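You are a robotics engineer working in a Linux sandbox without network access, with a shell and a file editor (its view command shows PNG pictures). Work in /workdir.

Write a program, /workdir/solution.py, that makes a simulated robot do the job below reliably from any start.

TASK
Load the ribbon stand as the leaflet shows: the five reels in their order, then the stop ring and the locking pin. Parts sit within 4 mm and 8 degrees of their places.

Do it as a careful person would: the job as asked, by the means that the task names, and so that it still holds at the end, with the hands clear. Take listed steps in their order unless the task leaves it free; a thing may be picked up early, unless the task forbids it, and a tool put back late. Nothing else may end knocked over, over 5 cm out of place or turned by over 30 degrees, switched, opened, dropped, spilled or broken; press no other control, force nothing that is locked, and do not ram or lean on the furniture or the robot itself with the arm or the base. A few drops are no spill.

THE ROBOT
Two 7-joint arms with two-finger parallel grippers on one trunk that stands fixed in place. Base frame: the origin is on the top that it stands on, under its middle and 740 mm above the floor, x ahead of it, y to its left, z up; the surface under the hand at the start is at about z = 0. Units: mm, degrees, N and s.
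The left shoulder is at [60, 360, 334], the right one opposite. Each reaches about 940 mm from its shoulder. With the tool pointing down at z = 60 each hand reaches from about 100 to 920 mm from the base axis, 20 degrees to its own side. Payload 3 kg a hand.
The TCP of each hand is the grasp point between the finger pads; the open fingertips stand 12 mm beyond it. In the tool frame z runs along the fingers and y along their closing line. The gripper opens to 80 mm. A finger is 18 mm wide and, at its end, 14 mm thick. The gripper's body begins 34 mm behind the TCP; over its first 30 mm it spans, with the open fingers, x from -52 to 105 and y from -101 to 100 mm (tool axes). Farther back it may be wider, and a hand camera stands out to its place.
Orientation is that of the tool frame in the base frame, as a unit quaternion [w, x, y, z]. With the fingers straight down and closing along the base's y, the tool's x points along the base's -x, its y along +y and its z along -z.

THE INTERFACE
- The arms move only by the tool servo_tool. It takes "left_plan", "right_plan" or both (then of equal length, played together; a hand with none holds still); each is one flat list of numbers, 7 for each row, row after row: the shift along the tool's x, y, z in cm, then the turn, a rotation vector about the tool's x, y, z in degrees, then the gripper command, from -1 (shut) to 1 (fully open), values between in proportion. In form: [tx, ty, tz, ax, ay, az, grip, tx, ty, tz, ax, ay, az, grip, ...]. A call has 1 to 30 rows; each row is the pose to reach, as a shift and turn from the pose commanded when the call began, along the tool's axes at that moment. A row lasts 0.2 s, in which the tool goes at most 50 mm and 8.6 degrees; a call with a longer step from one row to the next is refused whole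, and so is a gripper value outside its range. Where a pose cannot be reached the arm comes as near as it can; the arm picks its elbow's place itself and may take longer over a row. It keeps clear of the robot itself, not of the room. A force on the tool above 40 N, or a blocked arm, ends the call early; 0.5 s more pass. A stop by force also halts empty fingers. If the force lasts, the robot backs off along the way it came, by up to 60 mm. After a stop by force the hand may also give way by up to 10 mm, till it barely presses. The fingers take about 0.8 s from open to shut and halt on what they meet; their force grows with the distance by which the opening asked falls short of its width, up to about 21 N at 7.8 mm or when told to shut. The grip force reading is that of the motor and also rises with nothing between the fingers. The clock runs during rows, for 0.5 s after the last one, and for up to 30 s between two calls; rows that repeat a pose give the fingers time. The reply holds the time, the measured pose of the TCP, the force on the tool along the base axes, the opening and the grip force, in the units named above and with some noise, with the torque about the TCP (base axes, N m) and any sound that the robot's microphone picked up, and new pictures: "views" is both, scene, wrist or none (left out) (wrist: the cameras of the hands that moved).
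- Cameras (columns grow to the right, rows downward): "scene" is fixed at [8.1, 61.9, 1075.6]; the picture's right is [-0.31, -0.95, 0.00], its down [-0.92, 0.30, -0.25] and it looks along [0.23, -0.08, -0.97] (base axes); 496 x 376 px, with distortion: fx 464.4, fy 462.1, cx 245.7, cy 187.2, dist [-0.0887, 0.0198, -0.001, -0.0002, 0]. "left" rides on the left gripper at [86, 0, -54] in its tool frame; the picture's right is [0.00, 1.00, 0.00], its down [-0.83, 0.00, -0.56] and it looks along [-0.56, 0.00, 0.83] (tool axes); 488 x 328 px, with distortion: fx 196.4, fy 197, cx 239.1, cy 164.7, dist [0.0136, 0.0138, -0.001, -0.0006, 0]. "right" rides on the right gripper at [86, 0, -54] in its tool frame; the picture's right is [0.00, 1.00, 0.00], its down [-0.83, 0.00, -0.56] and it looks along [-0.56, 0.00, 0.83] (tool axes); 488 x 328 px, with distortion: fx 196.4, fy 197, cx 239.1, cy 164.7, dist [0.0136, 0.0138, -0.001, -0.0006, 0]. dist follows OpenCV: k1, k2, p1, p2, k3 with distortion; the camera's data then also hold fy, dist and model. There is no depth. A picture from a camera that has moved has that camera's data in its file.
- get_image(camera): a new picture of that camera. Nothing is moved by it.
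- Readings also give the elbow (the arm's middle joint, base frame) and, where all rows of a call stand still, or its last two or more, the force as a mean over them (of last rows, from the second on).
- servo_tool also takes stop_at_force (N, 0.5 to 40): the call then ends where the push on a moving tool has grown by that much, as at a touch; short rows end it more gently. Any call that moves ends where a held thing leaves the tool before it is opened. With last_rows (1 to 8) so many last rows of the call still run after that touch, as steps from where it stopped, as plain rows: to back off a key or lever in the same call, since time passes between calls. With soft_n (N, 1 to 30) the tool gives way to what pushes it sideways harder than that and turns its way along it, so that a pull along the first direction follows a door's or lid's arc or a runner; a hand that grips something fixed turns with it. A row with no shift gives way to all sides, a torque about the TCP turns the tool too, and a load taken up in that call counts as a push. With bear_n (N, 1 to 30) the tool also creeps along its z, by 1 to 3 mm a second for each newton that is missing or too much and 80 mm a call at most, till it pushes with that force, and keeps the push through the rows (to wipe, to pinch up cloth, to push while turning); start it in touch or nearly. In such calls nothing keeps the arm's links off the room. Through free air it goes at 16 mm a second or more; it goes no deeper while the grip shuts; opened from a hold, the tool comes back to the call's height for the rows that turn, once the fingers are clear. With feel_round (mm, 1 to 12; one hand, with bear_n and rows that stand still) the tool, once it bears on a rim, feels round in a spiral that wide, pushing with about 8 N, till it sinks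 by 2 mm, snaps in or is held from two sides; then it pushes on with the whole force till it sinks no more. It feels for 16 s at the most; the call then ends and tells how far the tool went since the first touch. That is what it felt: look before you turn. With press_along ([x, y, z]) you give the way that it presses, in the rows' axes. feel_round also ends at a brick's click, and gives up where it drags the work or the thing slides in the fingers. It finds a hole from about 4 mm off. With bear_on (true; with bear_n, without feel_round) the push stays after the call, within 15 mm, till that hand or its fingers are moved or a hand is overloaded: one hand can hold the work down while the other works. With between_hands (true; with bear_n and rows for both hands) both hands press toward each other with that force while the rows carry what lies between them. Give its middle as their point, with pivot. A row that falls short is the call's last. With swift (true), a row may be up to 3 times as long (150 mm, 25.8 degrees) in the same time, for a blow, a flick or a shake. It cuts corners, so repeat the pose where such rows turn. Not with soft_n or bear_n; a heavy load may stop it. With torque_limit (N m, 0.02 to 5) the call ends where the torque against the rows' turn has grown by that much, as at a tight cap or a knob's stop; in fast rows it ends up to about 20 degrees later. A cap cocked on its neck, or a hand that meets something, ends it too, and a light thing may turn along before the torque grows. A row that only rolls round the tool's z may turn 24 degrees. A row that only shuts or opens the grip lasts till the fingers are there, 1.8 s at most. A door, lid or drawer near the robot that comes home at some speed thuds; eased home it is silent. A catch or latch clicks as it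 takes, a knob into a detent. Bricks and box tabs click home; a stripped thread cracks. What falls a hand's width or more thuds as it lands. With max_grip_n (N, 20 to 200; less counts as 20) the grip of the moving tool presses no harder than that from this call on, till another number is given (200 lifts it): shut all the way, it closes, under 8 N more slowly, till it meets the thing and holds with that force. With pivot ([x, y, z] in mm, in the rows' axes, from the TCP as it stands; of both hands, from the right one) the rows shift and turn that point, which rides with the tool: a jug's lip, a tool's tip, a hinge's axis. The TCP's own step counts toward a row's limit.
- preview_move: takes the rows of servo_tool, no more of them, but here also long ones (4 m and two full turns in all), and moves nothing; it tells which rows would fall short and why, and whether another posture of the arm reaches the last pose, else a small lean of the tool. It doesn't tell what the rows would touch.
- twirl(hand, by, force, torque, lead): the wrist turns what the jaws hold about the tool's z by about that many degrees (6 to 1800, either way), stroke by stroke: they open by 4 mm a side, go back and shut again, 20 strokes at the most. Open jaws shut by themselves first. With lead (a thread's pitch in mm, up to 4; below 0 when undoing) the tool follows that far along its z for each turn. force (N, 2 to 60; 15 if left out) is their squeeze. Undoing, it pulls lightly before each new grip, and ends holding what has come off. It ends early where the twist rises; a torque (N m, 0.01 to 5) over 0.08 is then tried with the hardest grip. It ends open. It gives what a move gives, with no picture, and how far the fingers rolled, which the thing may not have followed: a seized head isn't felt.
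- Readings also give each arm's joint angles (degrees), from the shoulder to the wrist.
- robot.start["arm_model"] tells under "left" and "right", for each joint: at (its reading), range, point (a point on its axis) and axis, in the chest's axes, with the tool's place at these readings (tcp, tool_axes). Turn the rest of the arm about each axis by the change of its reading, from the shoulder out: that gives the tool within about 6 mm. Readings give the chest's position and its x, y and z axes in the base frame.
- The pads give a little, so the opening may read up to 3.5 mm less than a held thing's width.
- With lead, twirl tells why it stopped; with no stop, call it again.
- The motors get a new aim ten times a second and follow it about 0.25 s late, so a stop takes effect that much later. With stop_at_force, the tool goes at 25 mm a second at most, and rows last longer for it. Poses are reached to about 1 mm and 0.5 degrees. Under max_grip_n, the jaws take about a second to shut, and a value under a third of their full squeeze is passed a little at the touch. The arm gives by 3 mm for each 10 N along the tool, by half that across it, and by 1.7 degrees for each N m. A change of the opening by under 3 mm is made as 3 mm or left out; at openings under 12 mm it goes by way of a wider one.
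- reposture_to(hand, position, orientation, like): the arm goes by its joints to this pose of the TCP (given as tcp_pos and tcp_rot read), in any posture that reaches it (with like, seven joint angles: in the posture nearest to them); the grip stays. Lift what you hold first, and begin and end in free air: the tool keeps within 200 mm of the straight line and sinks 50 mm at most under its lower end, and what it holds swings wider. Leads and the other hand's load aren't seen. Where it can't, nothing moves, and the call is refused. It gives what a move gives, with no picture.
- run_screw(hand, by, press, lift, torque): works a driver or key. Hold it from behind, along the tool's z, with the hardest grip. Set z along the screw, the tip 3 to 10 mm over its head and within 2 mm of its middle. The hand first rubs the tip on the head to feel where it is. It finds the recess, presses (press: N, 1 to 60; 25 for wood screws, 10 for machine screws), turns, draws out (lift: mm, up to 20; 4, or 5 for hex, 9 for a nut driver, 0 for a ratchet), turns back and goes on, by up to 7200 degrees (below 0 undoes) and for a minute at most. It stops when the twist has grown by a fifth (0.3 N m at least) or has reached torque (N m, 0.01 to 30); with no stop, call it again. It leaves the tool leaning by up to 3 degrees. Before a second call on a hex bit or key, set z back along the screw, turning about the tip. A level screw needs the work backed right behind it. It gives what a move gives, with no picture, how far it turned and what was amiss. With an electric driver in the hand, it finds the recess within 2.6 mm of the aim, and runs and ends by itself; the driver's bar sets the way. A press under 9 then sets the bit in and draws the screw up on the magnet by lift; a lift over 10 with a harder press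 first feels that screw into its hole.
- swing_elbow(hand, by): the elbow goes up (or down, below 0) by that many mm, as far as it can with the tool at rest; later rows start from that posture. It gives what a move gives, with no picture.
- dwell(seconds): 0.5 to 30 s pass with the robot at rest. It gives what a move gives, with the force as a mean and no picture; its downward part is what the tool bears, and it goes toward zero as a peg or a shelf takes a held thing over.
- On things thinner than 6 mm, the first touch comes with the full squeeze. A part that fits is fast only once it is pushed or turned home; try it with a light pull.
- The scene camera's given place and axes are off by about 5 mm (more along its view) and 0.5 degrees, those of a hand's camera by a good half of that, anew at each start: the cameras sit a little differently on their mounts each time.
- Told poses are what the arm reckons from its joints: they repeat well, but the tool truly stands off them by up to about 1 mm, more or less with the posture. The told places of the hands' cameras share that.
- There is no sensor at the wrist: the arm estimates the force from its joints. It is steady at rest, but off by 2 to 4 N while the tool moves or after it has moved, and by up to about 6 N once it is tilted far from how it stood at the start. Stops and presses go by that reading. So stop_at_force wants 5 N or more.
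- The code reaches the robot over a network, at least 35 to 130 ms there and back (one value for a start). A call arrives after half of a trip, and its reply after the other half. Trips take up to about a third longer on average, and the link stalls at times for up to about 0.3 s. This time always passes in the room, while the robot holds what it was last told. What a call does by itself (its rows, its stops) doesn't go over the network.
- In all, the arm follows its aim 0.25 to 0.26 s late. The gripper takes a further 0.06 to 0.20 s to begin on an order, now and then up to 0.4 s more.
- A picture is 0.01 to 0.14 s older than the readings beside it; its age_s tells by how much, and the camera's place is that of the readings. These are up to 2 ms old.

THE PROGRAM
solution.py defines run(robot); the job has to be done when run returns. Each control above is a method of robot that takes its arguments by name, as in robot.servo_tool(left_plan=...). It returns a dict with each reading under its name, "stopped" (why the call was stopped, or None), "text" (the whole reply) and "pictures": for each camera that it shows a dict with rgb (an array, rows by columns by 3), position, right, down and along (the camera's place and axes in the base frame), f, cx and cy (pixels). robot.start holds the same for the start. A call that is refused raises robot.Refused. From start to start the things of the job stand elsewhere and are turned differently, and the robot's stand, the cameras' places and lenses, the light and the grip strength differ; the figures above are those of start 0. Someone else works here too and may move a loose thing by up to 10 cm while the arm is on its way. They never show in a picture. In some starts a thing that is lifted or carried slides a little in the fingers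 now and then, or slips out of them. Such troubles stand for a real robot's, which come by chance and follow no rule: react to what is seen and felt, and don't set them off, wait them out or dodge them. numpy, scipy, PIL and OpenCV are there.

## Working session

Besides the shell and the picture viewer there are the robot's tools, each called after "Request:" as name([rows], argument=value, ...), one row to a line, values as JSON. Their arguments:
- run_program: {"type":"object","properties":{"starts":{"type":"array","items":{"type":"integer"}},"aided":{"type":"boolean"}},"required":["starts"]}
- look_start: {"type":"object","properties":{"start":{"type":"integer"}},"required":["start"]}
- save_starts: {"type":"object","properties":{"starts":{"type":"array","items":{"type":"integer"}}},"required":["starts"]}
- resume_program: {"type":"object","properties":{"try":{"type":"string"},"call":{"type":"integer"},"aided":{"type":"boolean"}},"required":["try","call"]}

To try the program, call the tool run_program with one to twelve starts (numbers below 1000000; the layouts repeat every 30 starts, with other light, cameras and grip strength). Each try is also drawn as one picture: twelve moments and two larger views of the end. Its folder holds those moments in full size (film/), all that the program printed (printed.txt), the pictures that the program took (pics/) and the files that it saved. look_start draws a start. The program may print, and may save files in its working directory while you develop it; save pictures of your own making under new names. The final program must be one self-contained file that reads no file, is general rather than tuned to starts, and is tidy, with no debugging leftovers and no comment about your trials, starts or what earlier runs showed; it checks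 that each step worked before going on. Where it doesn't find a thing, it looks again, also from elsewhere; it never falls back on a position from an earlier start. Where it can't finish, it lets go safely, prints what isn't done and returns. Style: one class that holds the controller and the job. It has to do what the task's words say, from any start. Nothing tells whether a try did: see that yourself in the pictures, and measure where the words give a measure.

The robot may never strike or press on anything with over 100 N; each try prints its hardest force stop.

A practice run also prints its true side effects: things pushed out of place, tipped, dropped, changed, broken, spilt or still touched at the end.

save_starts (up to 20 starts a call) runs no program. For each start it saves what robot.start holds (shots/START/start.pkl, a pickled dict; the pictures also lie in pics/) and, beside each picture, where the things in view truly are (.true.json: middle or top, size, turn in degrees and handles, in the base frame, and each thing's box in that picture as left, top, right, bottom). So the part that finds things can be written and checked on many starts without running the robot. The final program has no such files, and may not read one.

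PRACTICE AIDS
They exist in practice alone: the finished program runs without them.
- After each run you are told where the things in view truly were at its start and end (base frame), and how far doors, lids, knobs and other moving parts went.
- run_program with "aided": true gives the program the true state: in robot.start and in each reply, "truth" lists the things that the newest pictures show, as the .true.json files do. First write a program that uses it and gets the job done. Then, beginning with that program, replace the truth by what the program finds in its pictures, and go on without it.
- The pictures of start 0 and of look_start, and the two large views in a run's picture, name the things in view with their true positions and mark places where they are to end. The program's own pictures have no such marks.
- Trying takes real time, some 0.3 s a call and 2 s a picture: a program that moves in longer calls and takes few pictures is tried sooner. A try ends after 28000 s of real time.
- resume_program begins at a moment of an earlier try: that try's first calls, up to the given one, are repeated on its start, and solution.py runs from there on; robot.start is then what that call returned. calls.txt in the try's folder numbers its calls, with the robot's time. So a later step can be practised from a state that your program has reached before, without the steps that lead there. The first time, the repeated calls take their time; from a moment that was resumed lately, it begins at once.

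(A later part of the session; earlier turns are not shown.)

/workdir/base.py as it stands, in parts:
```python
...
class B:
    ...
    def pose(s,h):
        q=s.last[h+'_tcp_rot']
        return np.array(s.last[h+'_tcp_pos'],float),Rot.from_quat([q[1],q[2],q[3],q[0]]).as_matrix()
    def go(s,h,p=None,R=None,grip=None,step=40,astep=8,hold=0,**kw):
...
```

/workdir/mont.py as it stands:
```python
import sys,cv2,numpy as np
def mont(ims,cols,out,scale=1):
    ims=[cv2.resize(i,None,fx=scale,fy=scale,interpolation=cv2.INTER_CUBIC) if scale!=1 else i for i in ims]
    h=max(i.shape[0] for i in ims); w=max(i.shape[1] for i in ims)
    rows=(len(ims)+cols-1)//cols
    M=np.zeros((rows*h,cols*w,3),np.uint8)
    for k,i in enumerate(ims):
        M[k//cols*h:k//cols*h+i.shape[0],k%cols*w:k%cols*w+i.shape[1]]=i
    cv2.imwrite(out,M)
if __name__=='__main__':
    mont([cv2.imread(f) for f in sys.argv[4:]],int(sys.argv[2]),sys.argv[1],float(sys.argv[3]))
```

View /workdir/v/a.png

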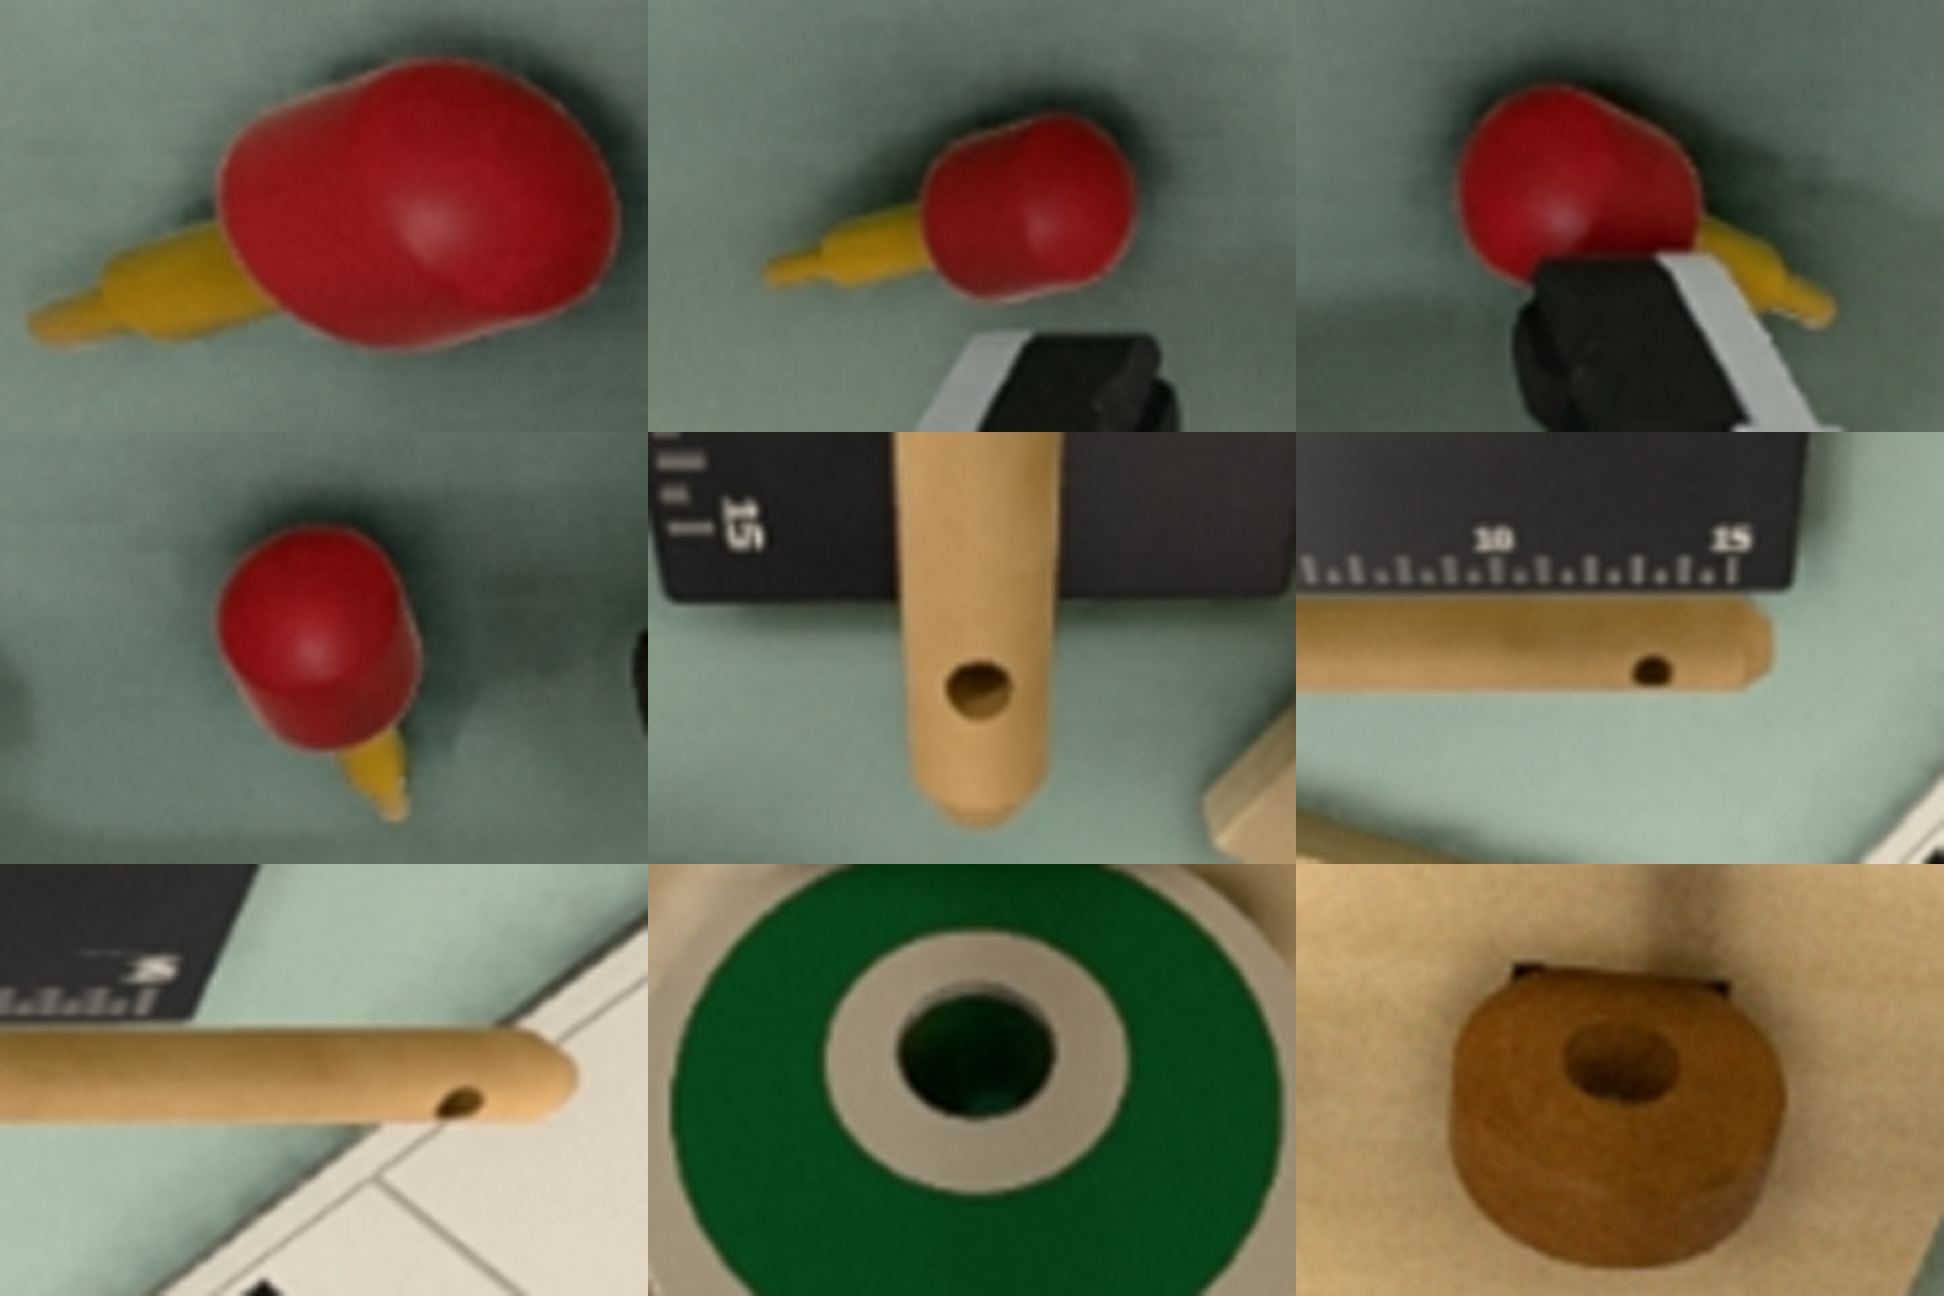

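View /workdir/v/b.png

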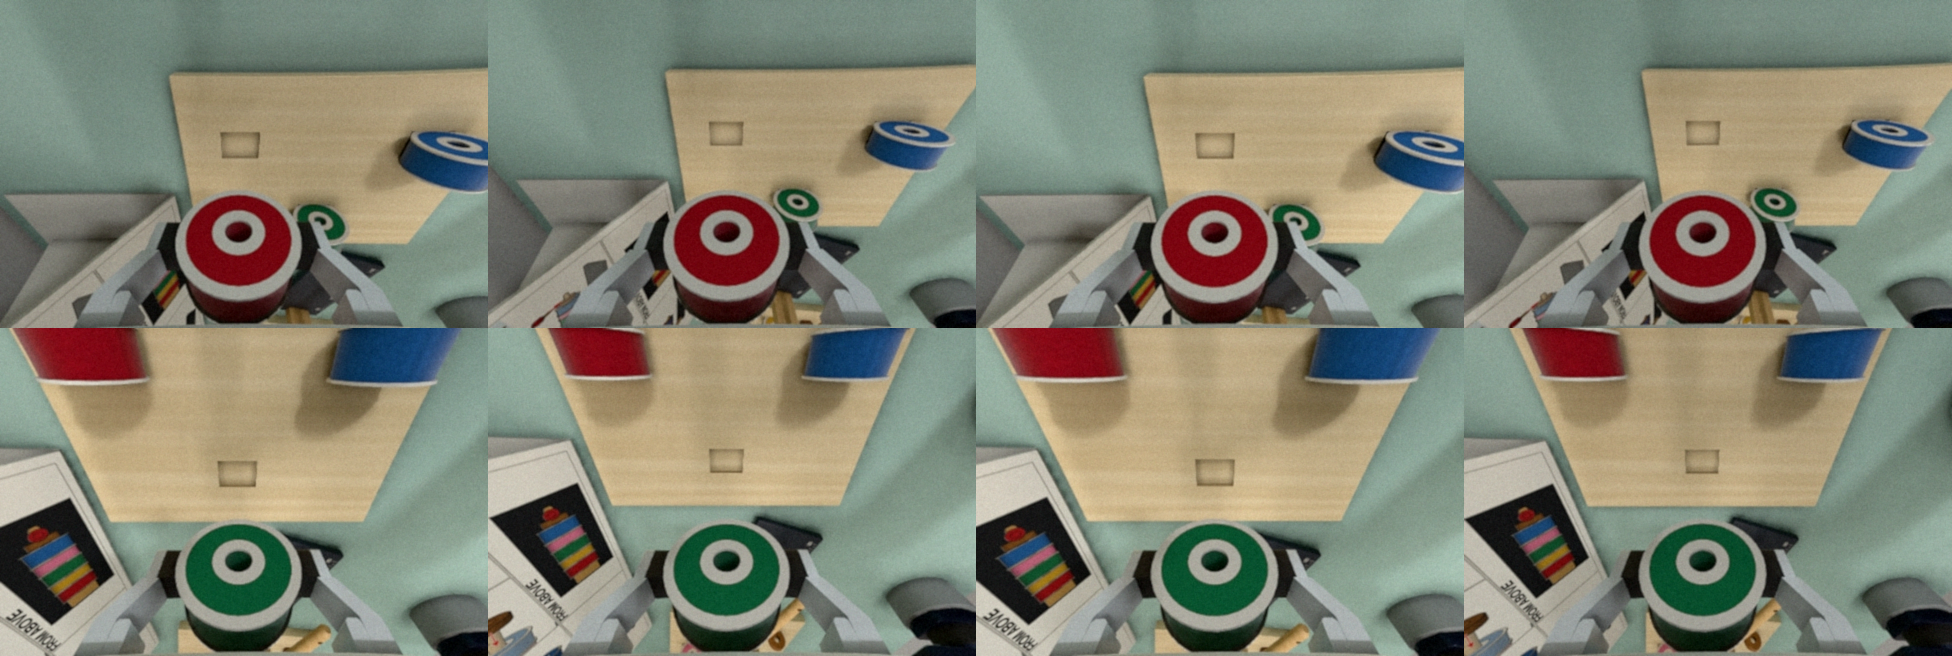

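```bash
cd /workdir; cat > m1.py <<'E'
import pickle,cv2,numpy as np
from mont import mont
from scipy.optimize import least_squares
L=pickle.load(open('runs/004_start2/log.pkl','rb'))
def proj(p,X):
    R=np.array([p['right'],p['down'],p['along']]); q=(np.asarray(X,float)-p['position'])@R.T
    x,y=q[...,0]/q[...,2],q[...,1]/q[...,2]; k1,k2,p1,p2,k3=p['dist']; r=x*x+y*y; g=1+k1*r+k2*r*r
    return np.stack([p['cx']+p['f']*(x*g+2*p1*x*y+p2*(r+2*x*x)),p['cy']+p['fy']*(y*g+p1*(r+2*y*y)+2*p2*x*y)],-1)
yaw=np.radians(28); Rs=np.array([[np.cos(yaw),-np.sin(yaw),0],[np.sin(yaw),np.cos(yaw),0],[0,0,1]]); c=np.array([332,-67,0])
def box(x0,x1,y,z0,z1):
    P=[]
    for z in (z0,z1): P.append([[x0,-y,z],[x1,-y,z],[x1,y,z],[x0,y,z],[x0,-y,z]])
    for x in (x0,x1):
        for yy in (-y,y): P.append([[x,yy,z0],[x,yy,z1]])
    return P
out=[]
for i in (1,4,8,9,10,7):
    p=L[i]['pic']; im=cv2.resize(p['rgb'][:,:,::-1],None,fx=2,fy=2,interpolation=cv2.INTER_CUBIC)
    a=np.linspace(0,6.283,20)
    for P in box(-98,98,52,0,10)+box(-92,-68,22,10,118)+[[[-68,0,100],[92,0,100]],np.c_[77+3.5*np.cos(a),3.5*np.sin(a),107+0*a]]:
        P=np.array(P,float); P=np.concatenate([np.linspace(P[k],P[k+1],10) for k in range(len(P)-1)])
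        uv=proj(p,P@Rs.T+c)*2+.5
        cv2.polylines(im,[np.round(uv*16).astype(np.int32)],False,(255,0,255),1,cv2.LINE_AA,4)
    out.append(im)
mont(out,2,'v/a.png')
E
python3 m1.py
```

```text
/workdir/m1.py:23: RuntimeWarning: invalid value encountered in cast
  cv2.polylines(im,[np.round(uv*16).astype(np.int32)],False,(255,0,255),1,cv2.LINE_AA,4)
```

View /workdir/v/a.png

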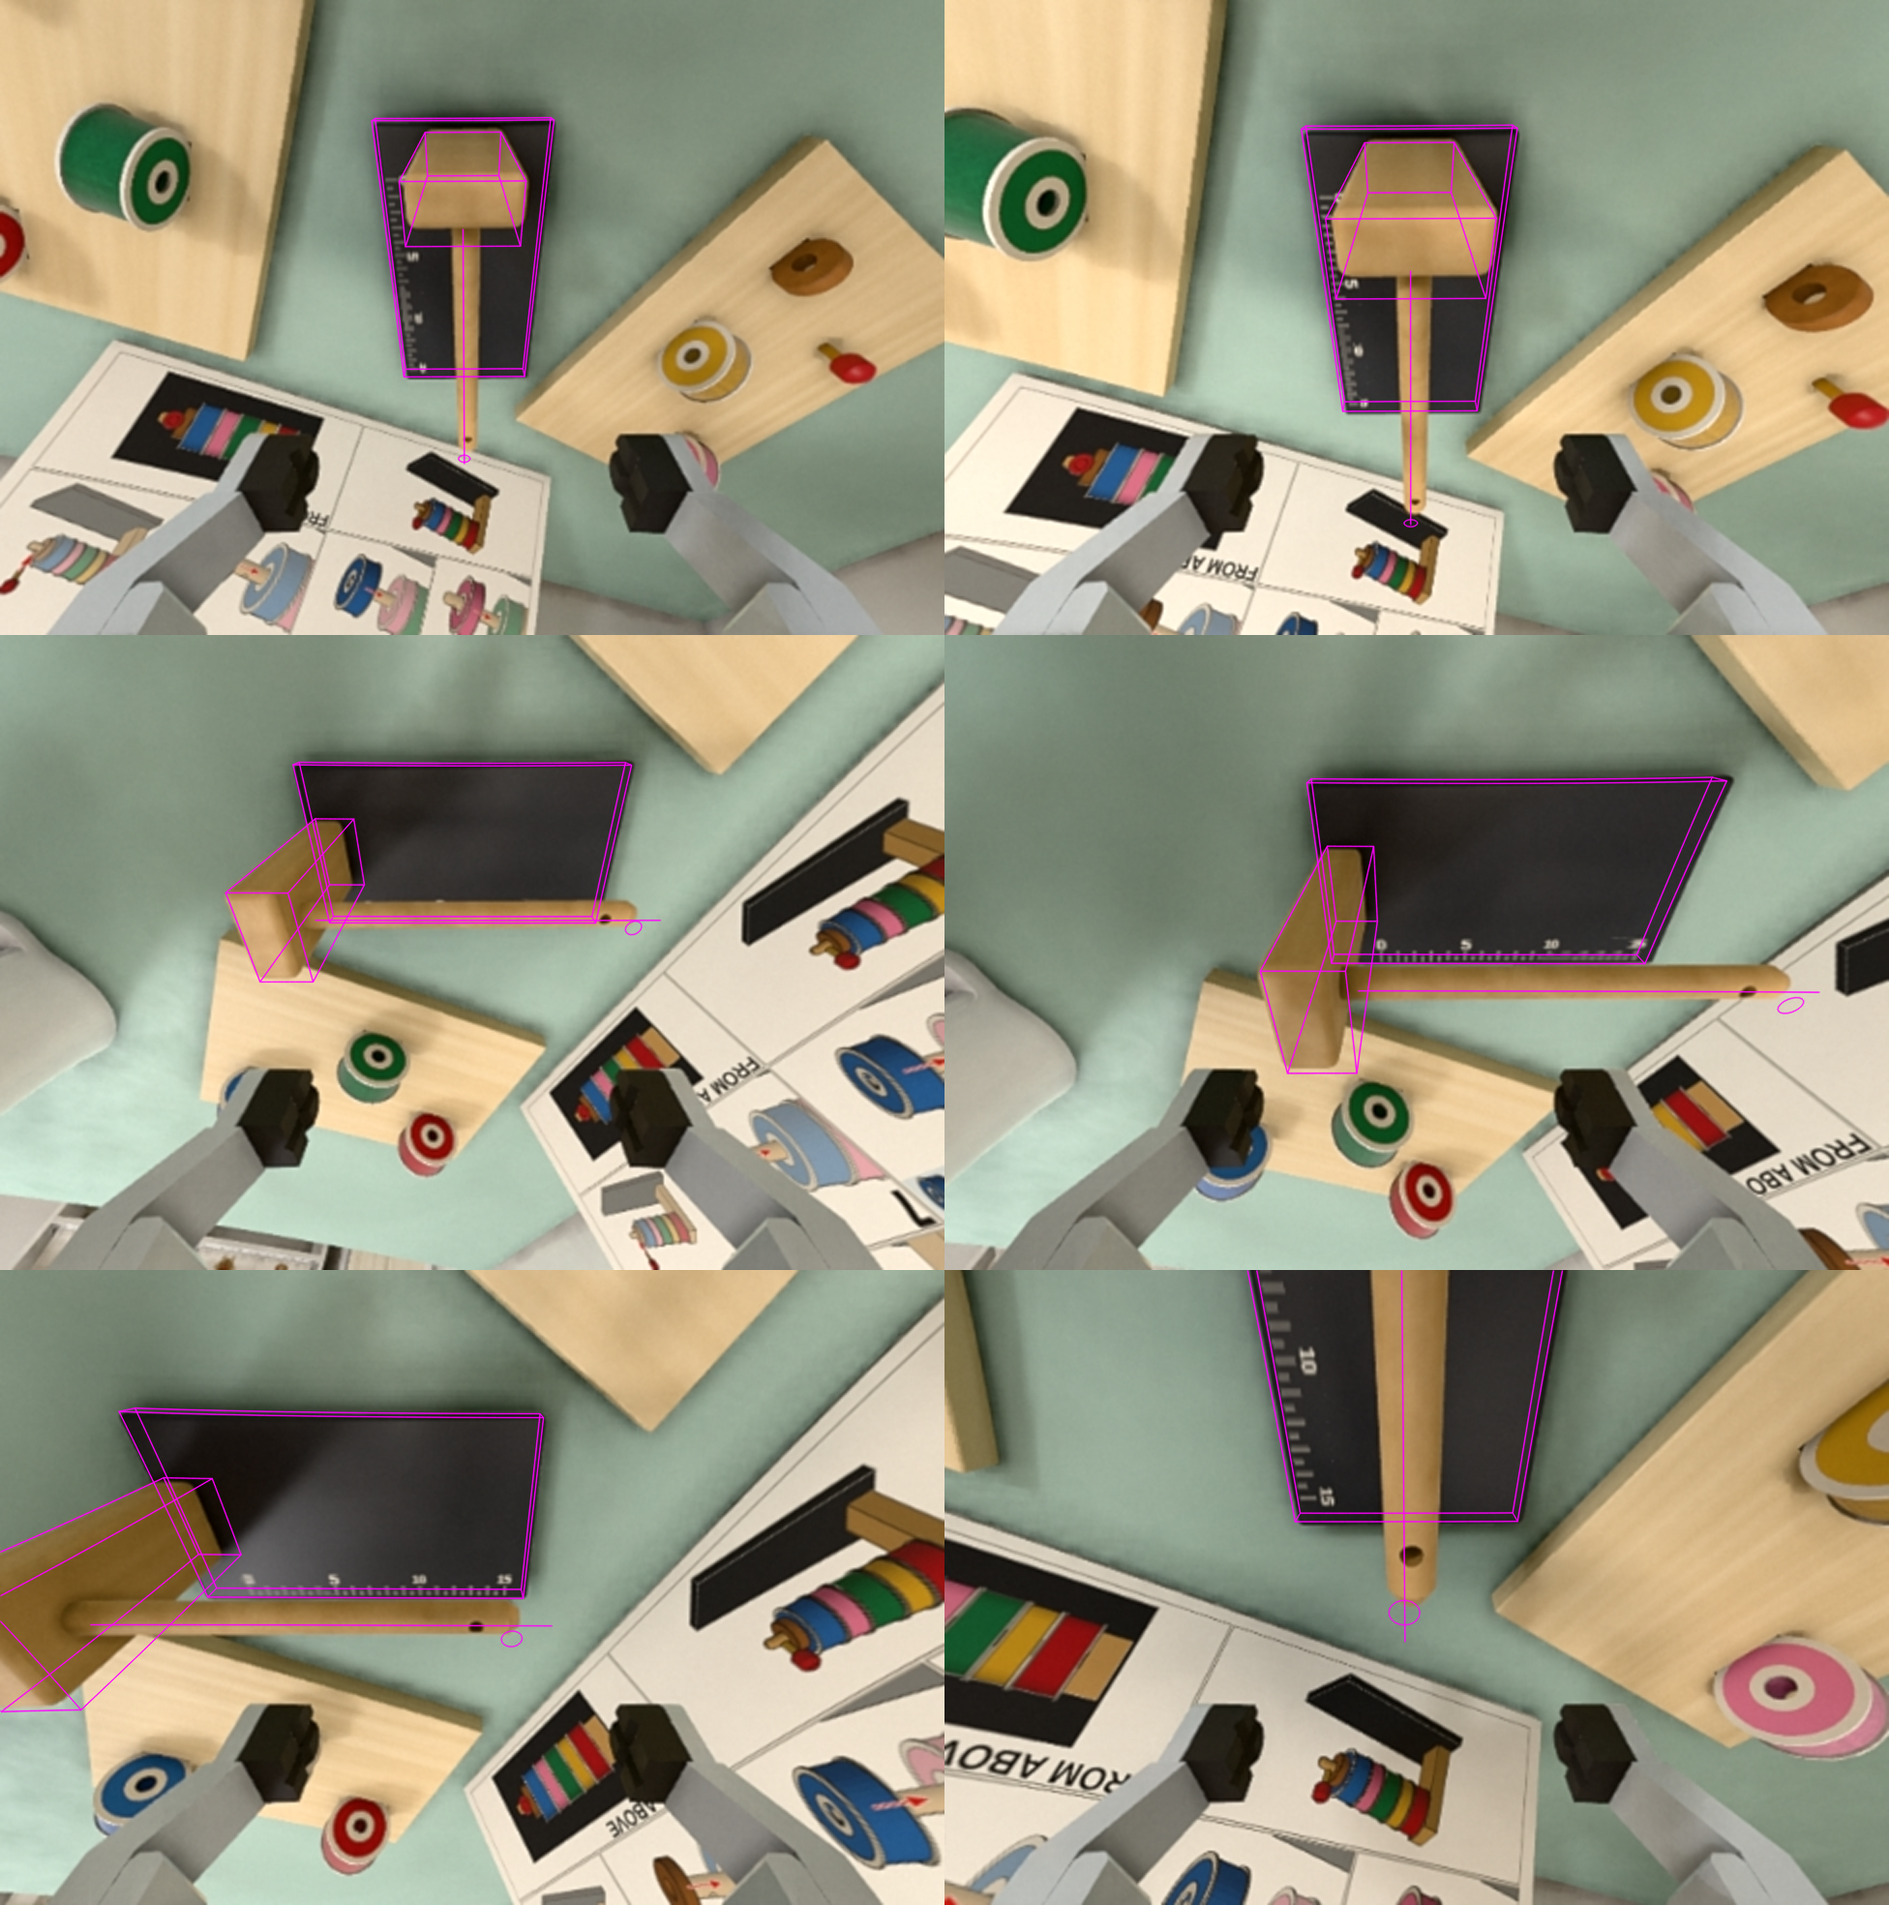

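```bash
cd /workdir; mkdir -p src; cat > g0.py <<'E'
import cv2, numpy as np
from types import SimpleNamespace as Record
from scipy.spatial.transform import Rotation
from scipy.optimize import least_squares
def shift(x=0.0,y=0.0,z=0.0):
    T=np.eye(4); T[:3,3]=x,y,z; return T
def turn(axis,deg):
    T=np.eye(4); T[:3,:3]=Rotation.from_euler(axis,deg,degrees=True).as_matrix(); return T
def nudge(v):
    T=shift(*v[:3]); T[:3,:3]=Rotation.from_rotvec(v[3:6],degrees=True).as_matrix(); return T
def carry(T,P): return P@T[:3,:3].T+T[:3,3]
inv=np.linalg.inv
def circle(n=48):
    a=np.arange(n)*2*np.pi/n; return np.c_[np.cos(a),np.sin(a)]
def oblong(w,h,nw=12,nh=3):
    c=np.array([[w,-h],[w,h],[-w,h],[-w,-h],[w,-h]])/2
    return np.concatenate([np.linspace(c[k],c[k+1],n,endpoint=False) for k,n in enumerate((nh,nw,nh,nw))])
def loft(section,profile,T=np.eye(4),bend=None):
    # profile rows: x, scale, material of the band that follows, subdivisions
    pts=[];mat=[]
    for a,b in zip(profile,profile[1:]):
        pts+=list(np.linspace(a[:2],b[:2],a[3],endpoint=False)); mat+=[a[2]]*a[3]
    pts=np.array(pts+[profile[-1][:2]])
    V=np.concatenate([np.broadcast_to(pts[:,None,:1],(len(pts),len(section),1)),pts[:,None,1:]*section],-1)
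    V=carry(T,V)
    if bend: V=bend(V)
    W=np.roll(V,-1,1)
    N=np.cross(W[:-1]-V[1:],W[1:]-V[:-1])/2
    C=(V[:-1]+V[1:]+W[:-1]+W[1:])/4
    idx=np.arange(C.shape[0]*C.shape[1]).reshape(C.shape[:2])
    ends=np.concatenate([np.stack([V[1:-1],W[1:-1]],2).reshape(-1,2,3),np.stack([W[:-1],W[1:]],2).reshape(-1,2,3)])
    pair=np.concatenate([np.stack([idx[:-1],idx[1:]],2).reshape(-1,2),np.stack([idx,np.roll(idx,-1,1)],2).reshape(-1,2)])
    return Record(C=C.reshape(-1,3),N=N.reshape(-1,3),mat=np.repeat(mat,len(section)),ends=ends,pair=pair)
def join(ms,blocks):
    off=np.cumsum([0]+[len(m.C) for m in ms])
    r=Record(**{k:np.concatenate([getattr(m,k) for m in ms]) for k in ('C','N','mat','ends')},pair=np.concatenate([m.pair+o for m,o in zip(ms,off)]),blocks=blocks)
    return r
def block(lo,hi,rnd=False):
    lo,hi=np.array(lo,float),np.array(hi,float); return (shift(*(lo+hi)/2),(hi-lo)/2,rnd)
def sdf(blocks,P):
    out=np.full(P.shape[:-1],1e9)
    for T,h,rnd in blocks:
        q=np.abs((P-T[:3,3])@T[:3,:3])
        d=np.stack([q[...,0]-h[0],np.hypot(q[...,1],q[...,2])-h[1]],-1) if rnd else q-h
        out=np.minimum(out,np.linalg.norm(np.maximum(d,0),axis=-1)+np.minimum(d.max(-1),0))
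    return out
def mkview(p):
    T=np.eye(4); T[:3,:3]=Rotation.from_matrix(np.array([p['right'],p['down'],p['along']]).T).as_matrix(); T[:3,3]=p['position']
    return Record(T=T,f=np.array([p['f'],p['fy']]),c=np.array([p['cx'],p['cy']]),dist=p['dist'],rgb=p['rgb'],img=cv2.GaussianBlur(p['rgb'].astype(np.float32),(0,0),0.6))
def lens(v,q):
    z=np.maximum(q[...,2],1); x,y=q[...,0]/z,q[...,1]/z; k1,k2,p1,p2,k3=v.dist; r=np.minimum(x*x+y*y,4); g=1+k1*r+k2*r*r
    return v.c+v.f*np.stack([x*g+2*p1*x*y+p2*(r+2*x*x),y*g+p1*(r+2*y*y)+2*p2*x*y],-1)
def sample(img,uv):
    uv=uv.astype(np.float32); return cv2.remap(img,uv[...,0],uv[...,1],cv2.INTER_CUBIC,borderMode=cv2.BORDER_REPLICATE)
def contour(v,M,shape,others=(),skip=()):
    # M: object -> camera
    eye=inv(M)[:3,3]
    front=np.einsum('ij,ij->i',shape.N,eye-shape.C)>0
    f=front[shape.pair]; m=shape.mat[shape.pair]
    sel=np.nonzero((f[:,0]!=f[:,1])|(f[:,0]&f[:,1]&(m[:,0]!=m[:,1])))[0]
    inner=np.where(f[sel,0],shape.pair[sel,0],shape.pair[sel,1])
    ok=~np.isin(shape.mat[inner],skip)|(f[sel,0]&f[sel,1]); sel,inner=sel[ok],inner[ok]
    P=shape.ends[sel].mean(1)
    uv=lens(v,carry(M,P)); e=lens(v,carry(M,shape.ends[sel])); t=e[:,1]-e[:,0]; ln=np.linalg.norm(t,axis=1); t/=ln[:,None]+1e-9
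    n=np.c_[-t[:,1],t[:,0]]
    H,W=v.img.shape[:2]
    ok=(uv[:,0]>5)&(uv[:,1]>5)&(uv[:,0]<W-6)&(uv[:,1]<H-6)&(carry(M,P)[:,2]>15)&(ln>.2)
    d=eye-P; L=np.linalg.norm(d,axis=1,keepdims=True)
    R=P[:,None]+(d/L)[:,None]*np.minimum(np.r_[1:30:1.5,30:200:3.][None,:,None],L[:,None]-5)
    ok&=sdf(shape.blocks,R).min(1)>-0.4
    if others: ok&=sdf(others,carry(M,R)).min(1)>0
    return sel[ok],uv[ok],n[ok],ln[ok]
def edges(v,uv,n,reach):
    s=np.arange(-reach-1.5,reach+1.51,.25); t=np.c_[n[:,1],-n[:,0]]
    prof=np.mean([sample(v.img,uv[:,None]+n[:,None]*s[:,None]+t[:,None]*k) for k in (-1,0,1)],0)
    g=np.linalg.norm(prof[:,4:]-prof[:,:-4],axis=2); s=s[2:-2]
    peak=np.zeros_like(g); peak[:,4:-4]=g[:,4:-4]*((g[:,4:-4]>=g[:,3:-5])&(g[:,4:-4]>=g[:,5:-3]))
    k=(peak*np.exp(-.5*(s/reach)**2)).argmax(1); i=np.arange(len(k)); st=peak[i,k]; k=np.clip(k,2,len(s)-3)
    a,b,c=g[i,k-2],g[i,k],g[i,k+2]
    off=s[k]+.25*np.clip((a-c)/np.minimum(a-2*b+c,-1e-6),-2,2)
    return uv+n*off[:,None],st
def toolT(r,h):
    q=r[h+'_tcp_rot']; T=shift(*r[h+'_tcp_pos']); T[:3,:3]=Rotation.from_quat([*q[1:],q[0]]).as_matrix(); return T
def finger_blocks(w):
    B=[]
    for s in (1,-1):
        for (y0,y1,z0,z1,x) in ((-1,16,-14,13,10),(0,28,-40,-12,12)):
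            y=sorted([s*(w/2+y0),s*(w/2+y1)]); B.append(block([-x,y[0],z0],[x,y[1],z1]))
    return B
def moved(T,blocks): return [(T@B,h,r) for B,h,r in blocks]
def draw(v,uv,meas=None,sc=2,im=None):
    if im is None: im=cv2.resize(v.rgb[:,:,::-1],None,fx=sc,fy=sc,interpolation=cv2.INTER_CUBIC)
    for p in uv: cv2.circle(im,tuple(np.round(((p+.5)*sc-.5)*16).astype(int)),16,(255,0,255),-1,cv2.LINE_AA,4)
    return im
E
cat > m2.py <<'E'
from g0 import *
import pickle
from mont import mont
L=pickle.load(open('runs/004_start2/log.pkl','rb'))[:11]
G=dict(bh=10,bw=104,px0=-92,px1=-72,pw=44,ph=118,rz=94,rr=7,tip=85,ch=4,tr=4.5,hx=71,hr=3.3,bl=196)
def stand(g):
    g=Record(**g)
    base=loft(oblong(g.bw,g.bh,14,1),[(-g.bl/2,0,'black',1),(-g.bl/2,1,'black',24),(g.bl/2,1,'black',1),(g.bl/2,0)],shift(z=g.bh/2))
    post=loft(oblong(g.pw,g.ph-g.bh,8,16),[(g.px0,0,'wood',1),(g.px0,1,'wood',4),(g.px1,1,'wood',1),(g.px1,0)],shift(z=(g.ph+g.bh)/2))
    rod=loft(circle(),[(g.px1+3,g.rr,'wood',40),(g.tip-g.ch,g.rr,'wood',3),(g.tip,g.tr,'wood',1),(g.tip,0)],shift(z=g.rz))
    def bend(V): V[...,2]=g.rz+np.sqrt(g.rr**2-V[...,1]**2); return V
    hole=loft(circle(24),[(0,g.hr+.5,'wood',1),(0,g.hr,'hole',1),(0,0)],shift(g.hx,0,g.rz)@turn('y',-90),bend)
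    return join([base,post,rod,hole],[block([-98,-52,0],[98,52,g.bh]),block([g.px0,-g.pw/2,0],[g.px1,g.pw/2,g.ph]),block([g.px1,-g.rr,g.rz-g.rr],[g.tip-g.ch,g.rr,g.rz+g.rr],True)])
if __name__=='__main__':
  V=[mkview(l['pic']) for l in L]; keys=list(G)
  def un(x): return shift(332+x[0],-67+x[1],x[3])@turn('z',28+x[2]),nudge(x[4:10]),dict(zip(keys,np.array(list(G.values()))+x[10:10+len(keys)])),x[10+len(keys):].reshape(-1,6)
  x=np.zeros(10+len(keys)+6*len(V))
  sig=np.r_[2,2,1,.5,[2]*3,[.3]*3,[3]*(len(keys)-1),.05,([.15]*3+[.03]*3)*len(V)]
  for reach in (5,4,3,2,1.5,1.5):
    T,C,g,D=un(x); S=stand(g); obs=[]
    for v,l,d in zip(V,L,D):
        M=inv(v.T@C@nudge(d))@T
        sel,uv,n,ln=contour(v,M,S,moved(inv(v.T@C)@toolT(l['last'],'right'),finger_blocks(80)))
        m,st=edges(v,uv,n,reach); obs.append((sel,m,n,np.minimum(st/30,1)*(st>8),uv))
    def res(x):
        T,C,g,D=un(x); S=stand(g); P=S.ends.mean(1)
        return np.concatenate([o[3]*np.einsum('ij,ij->i',lens(v,carry(inv(v.T@C@nudge(d))@T,P[o[0]]))-o[1],o[2]) for v,o,d in zip(V,obs,D)]+[x/sig*.3])
    r=least_squares(res,x,loss='cauchy',f_scale=max(.3,reach/5),max_nfev=8); x=r.x
    print(reach,np.median(np.abs(r.fun)).round(3),x[:10].round(2),{k:round(float(a),2) for k,a in un(x)[2].items()})
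  print(un(x)[3].round(2))
  mont([draw(V[i],obs[i][4]) for i in (4,7,9,10)],2,'v/a.png')
E
time python3 m2.py
```

```text
5 0.184 [-0.51  0.76  0.19  0.5   0.01 -0.61  0.25  0.12 -0.18  0.1 ] {'bh': 11.11, 'bw': 103.59, 'px0': -94.24, 'px1': -75.34, 'pw': 42.89, 'ph': 116.35, 'rz': 93.71, 'rr': 6.26, 'tip': 80.67, 'ch': 4.86, 'tr': 2.81, 'hx': 72.31, 'hr': 4.5, 'bl': 195.99}
4 0.15 [ 0.13  1.14  0.23  0.88 -0.16 -1.05  0.52 -0.11 -0.14  0.16] {'bh': 10.32, 'bw': 103.47, 'px0': -95.29, 'px1': -76.99, 'pw': 42.15, 'ph': 115.4, 'rz': 93.63, 'rr': 6.21, 'tip': 79.8, 'ch': 4.28, 'tr': 3.61, 'hx': 72.4, 'hr': 5.63, 'bl': 195.96}
3 0.113 [ 0.38  1.34  0.26  0.97 -0.11 -4.26  5.96 -0.15 -0.12  0.14] {'bh': 4.16, 'bw': 103.62, 'px0': -94.95, 'px1': -76.64, 'pw': 41.83, 'ph': 109.4, 'rz': 87.94, 'rr': 6.18, 'tip': 79.31, 'ch': 4.11, 'tr': 3.68, 'hx': 72.08, 'hr': 5.83, 'bl': 195.98}
2 0.107 [ 0.42  1.44  0.25  0.09 -0.05 -4.85  6.97 -0.16 -0.13  0.15] {'bh': 3.82, 'bw': 103.67, 'px0': -94.95, 'px1': -76.59, 'pw': 41.75, 'ph': 109.11, 'rz': 87.75, 'rr': 6.17, 'tip': 79.25, 'ch': 4.18, 'tr': 3.64, 'hx': 72.01, 'hr': 5.84, 'bl': 195.99}
1.5 0.102 [ 0.45  1.45  0.25  0.06 -0.06 -4.88  7.12 -0.16 -0.13  0.15] {'bh': 3.67, 'bw': 103.69, 'px0': -94.94, 'px1': -76.59, 'pw': 41.73, 'ph': 109.03, 'rz': 87.7, 'rr': 6.16, 'tip': 79.19, 'ch': 4.19, 'tr': 3.64, 'hx': 71.95, 'hr': 5.84, 'bl': 195.99}
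1.5 0.103 [ 0.44  1.43  0.24  0.06 -0.07 -4.84  7.06 -0.16 -0.13  0.16] {'bh': 3.72, 'bw': 103.7, 'px0': -94.94, 'px1': -76.63, 'pw': 41.76, 'ph': 109.12, 'rz': 87.77, 'rr': 6.16, 'tip': 79.2, 'ch': 4.2, 'tr': 3.63, 'hx': 71.94, 'hr': 5.84, 'bl': 195.99}
[[ 0.43  0.11  0.24 -0.02  0.02 -0.02]
 [-0.04 -0.65 -0.21 -0.05  0.    0.  ]
 [ 0.02 -0.11  0.02  0.02  0.   -0.  ]
 [ 0.07 -0.    0.01  0.07 -0.   -0.  ]
 [-0.06 -0.45 -0.07  0.   -0.01  0.01]
 [ 0.05 -0.06  0.03 -0.    0.   -0.  ]
 [-0.04  0.22  0.07 -0.01 -0.   -0.01]
 [-0.04 -0.01  0.03 -0.01 -0.01  0.  ]
 [ 0.02 -0.27 -0.76  0.    0.01  0.04]
 [-0.3   0.08 -0.06  0.11 -0.02 -0.04]
 [ 0.46  0.28 -0.    0.28  0.    0.03]]/workdir/m2.py:11: RuntimeWarning: invalid value encountered in sqrt
  def bend(V): V[...,2]=g.rz+np.sqrt(g.rr**2-V[...,1]**2); return V

real	0m13.487s
user	0m17.437s
sys	0m0.172s
```

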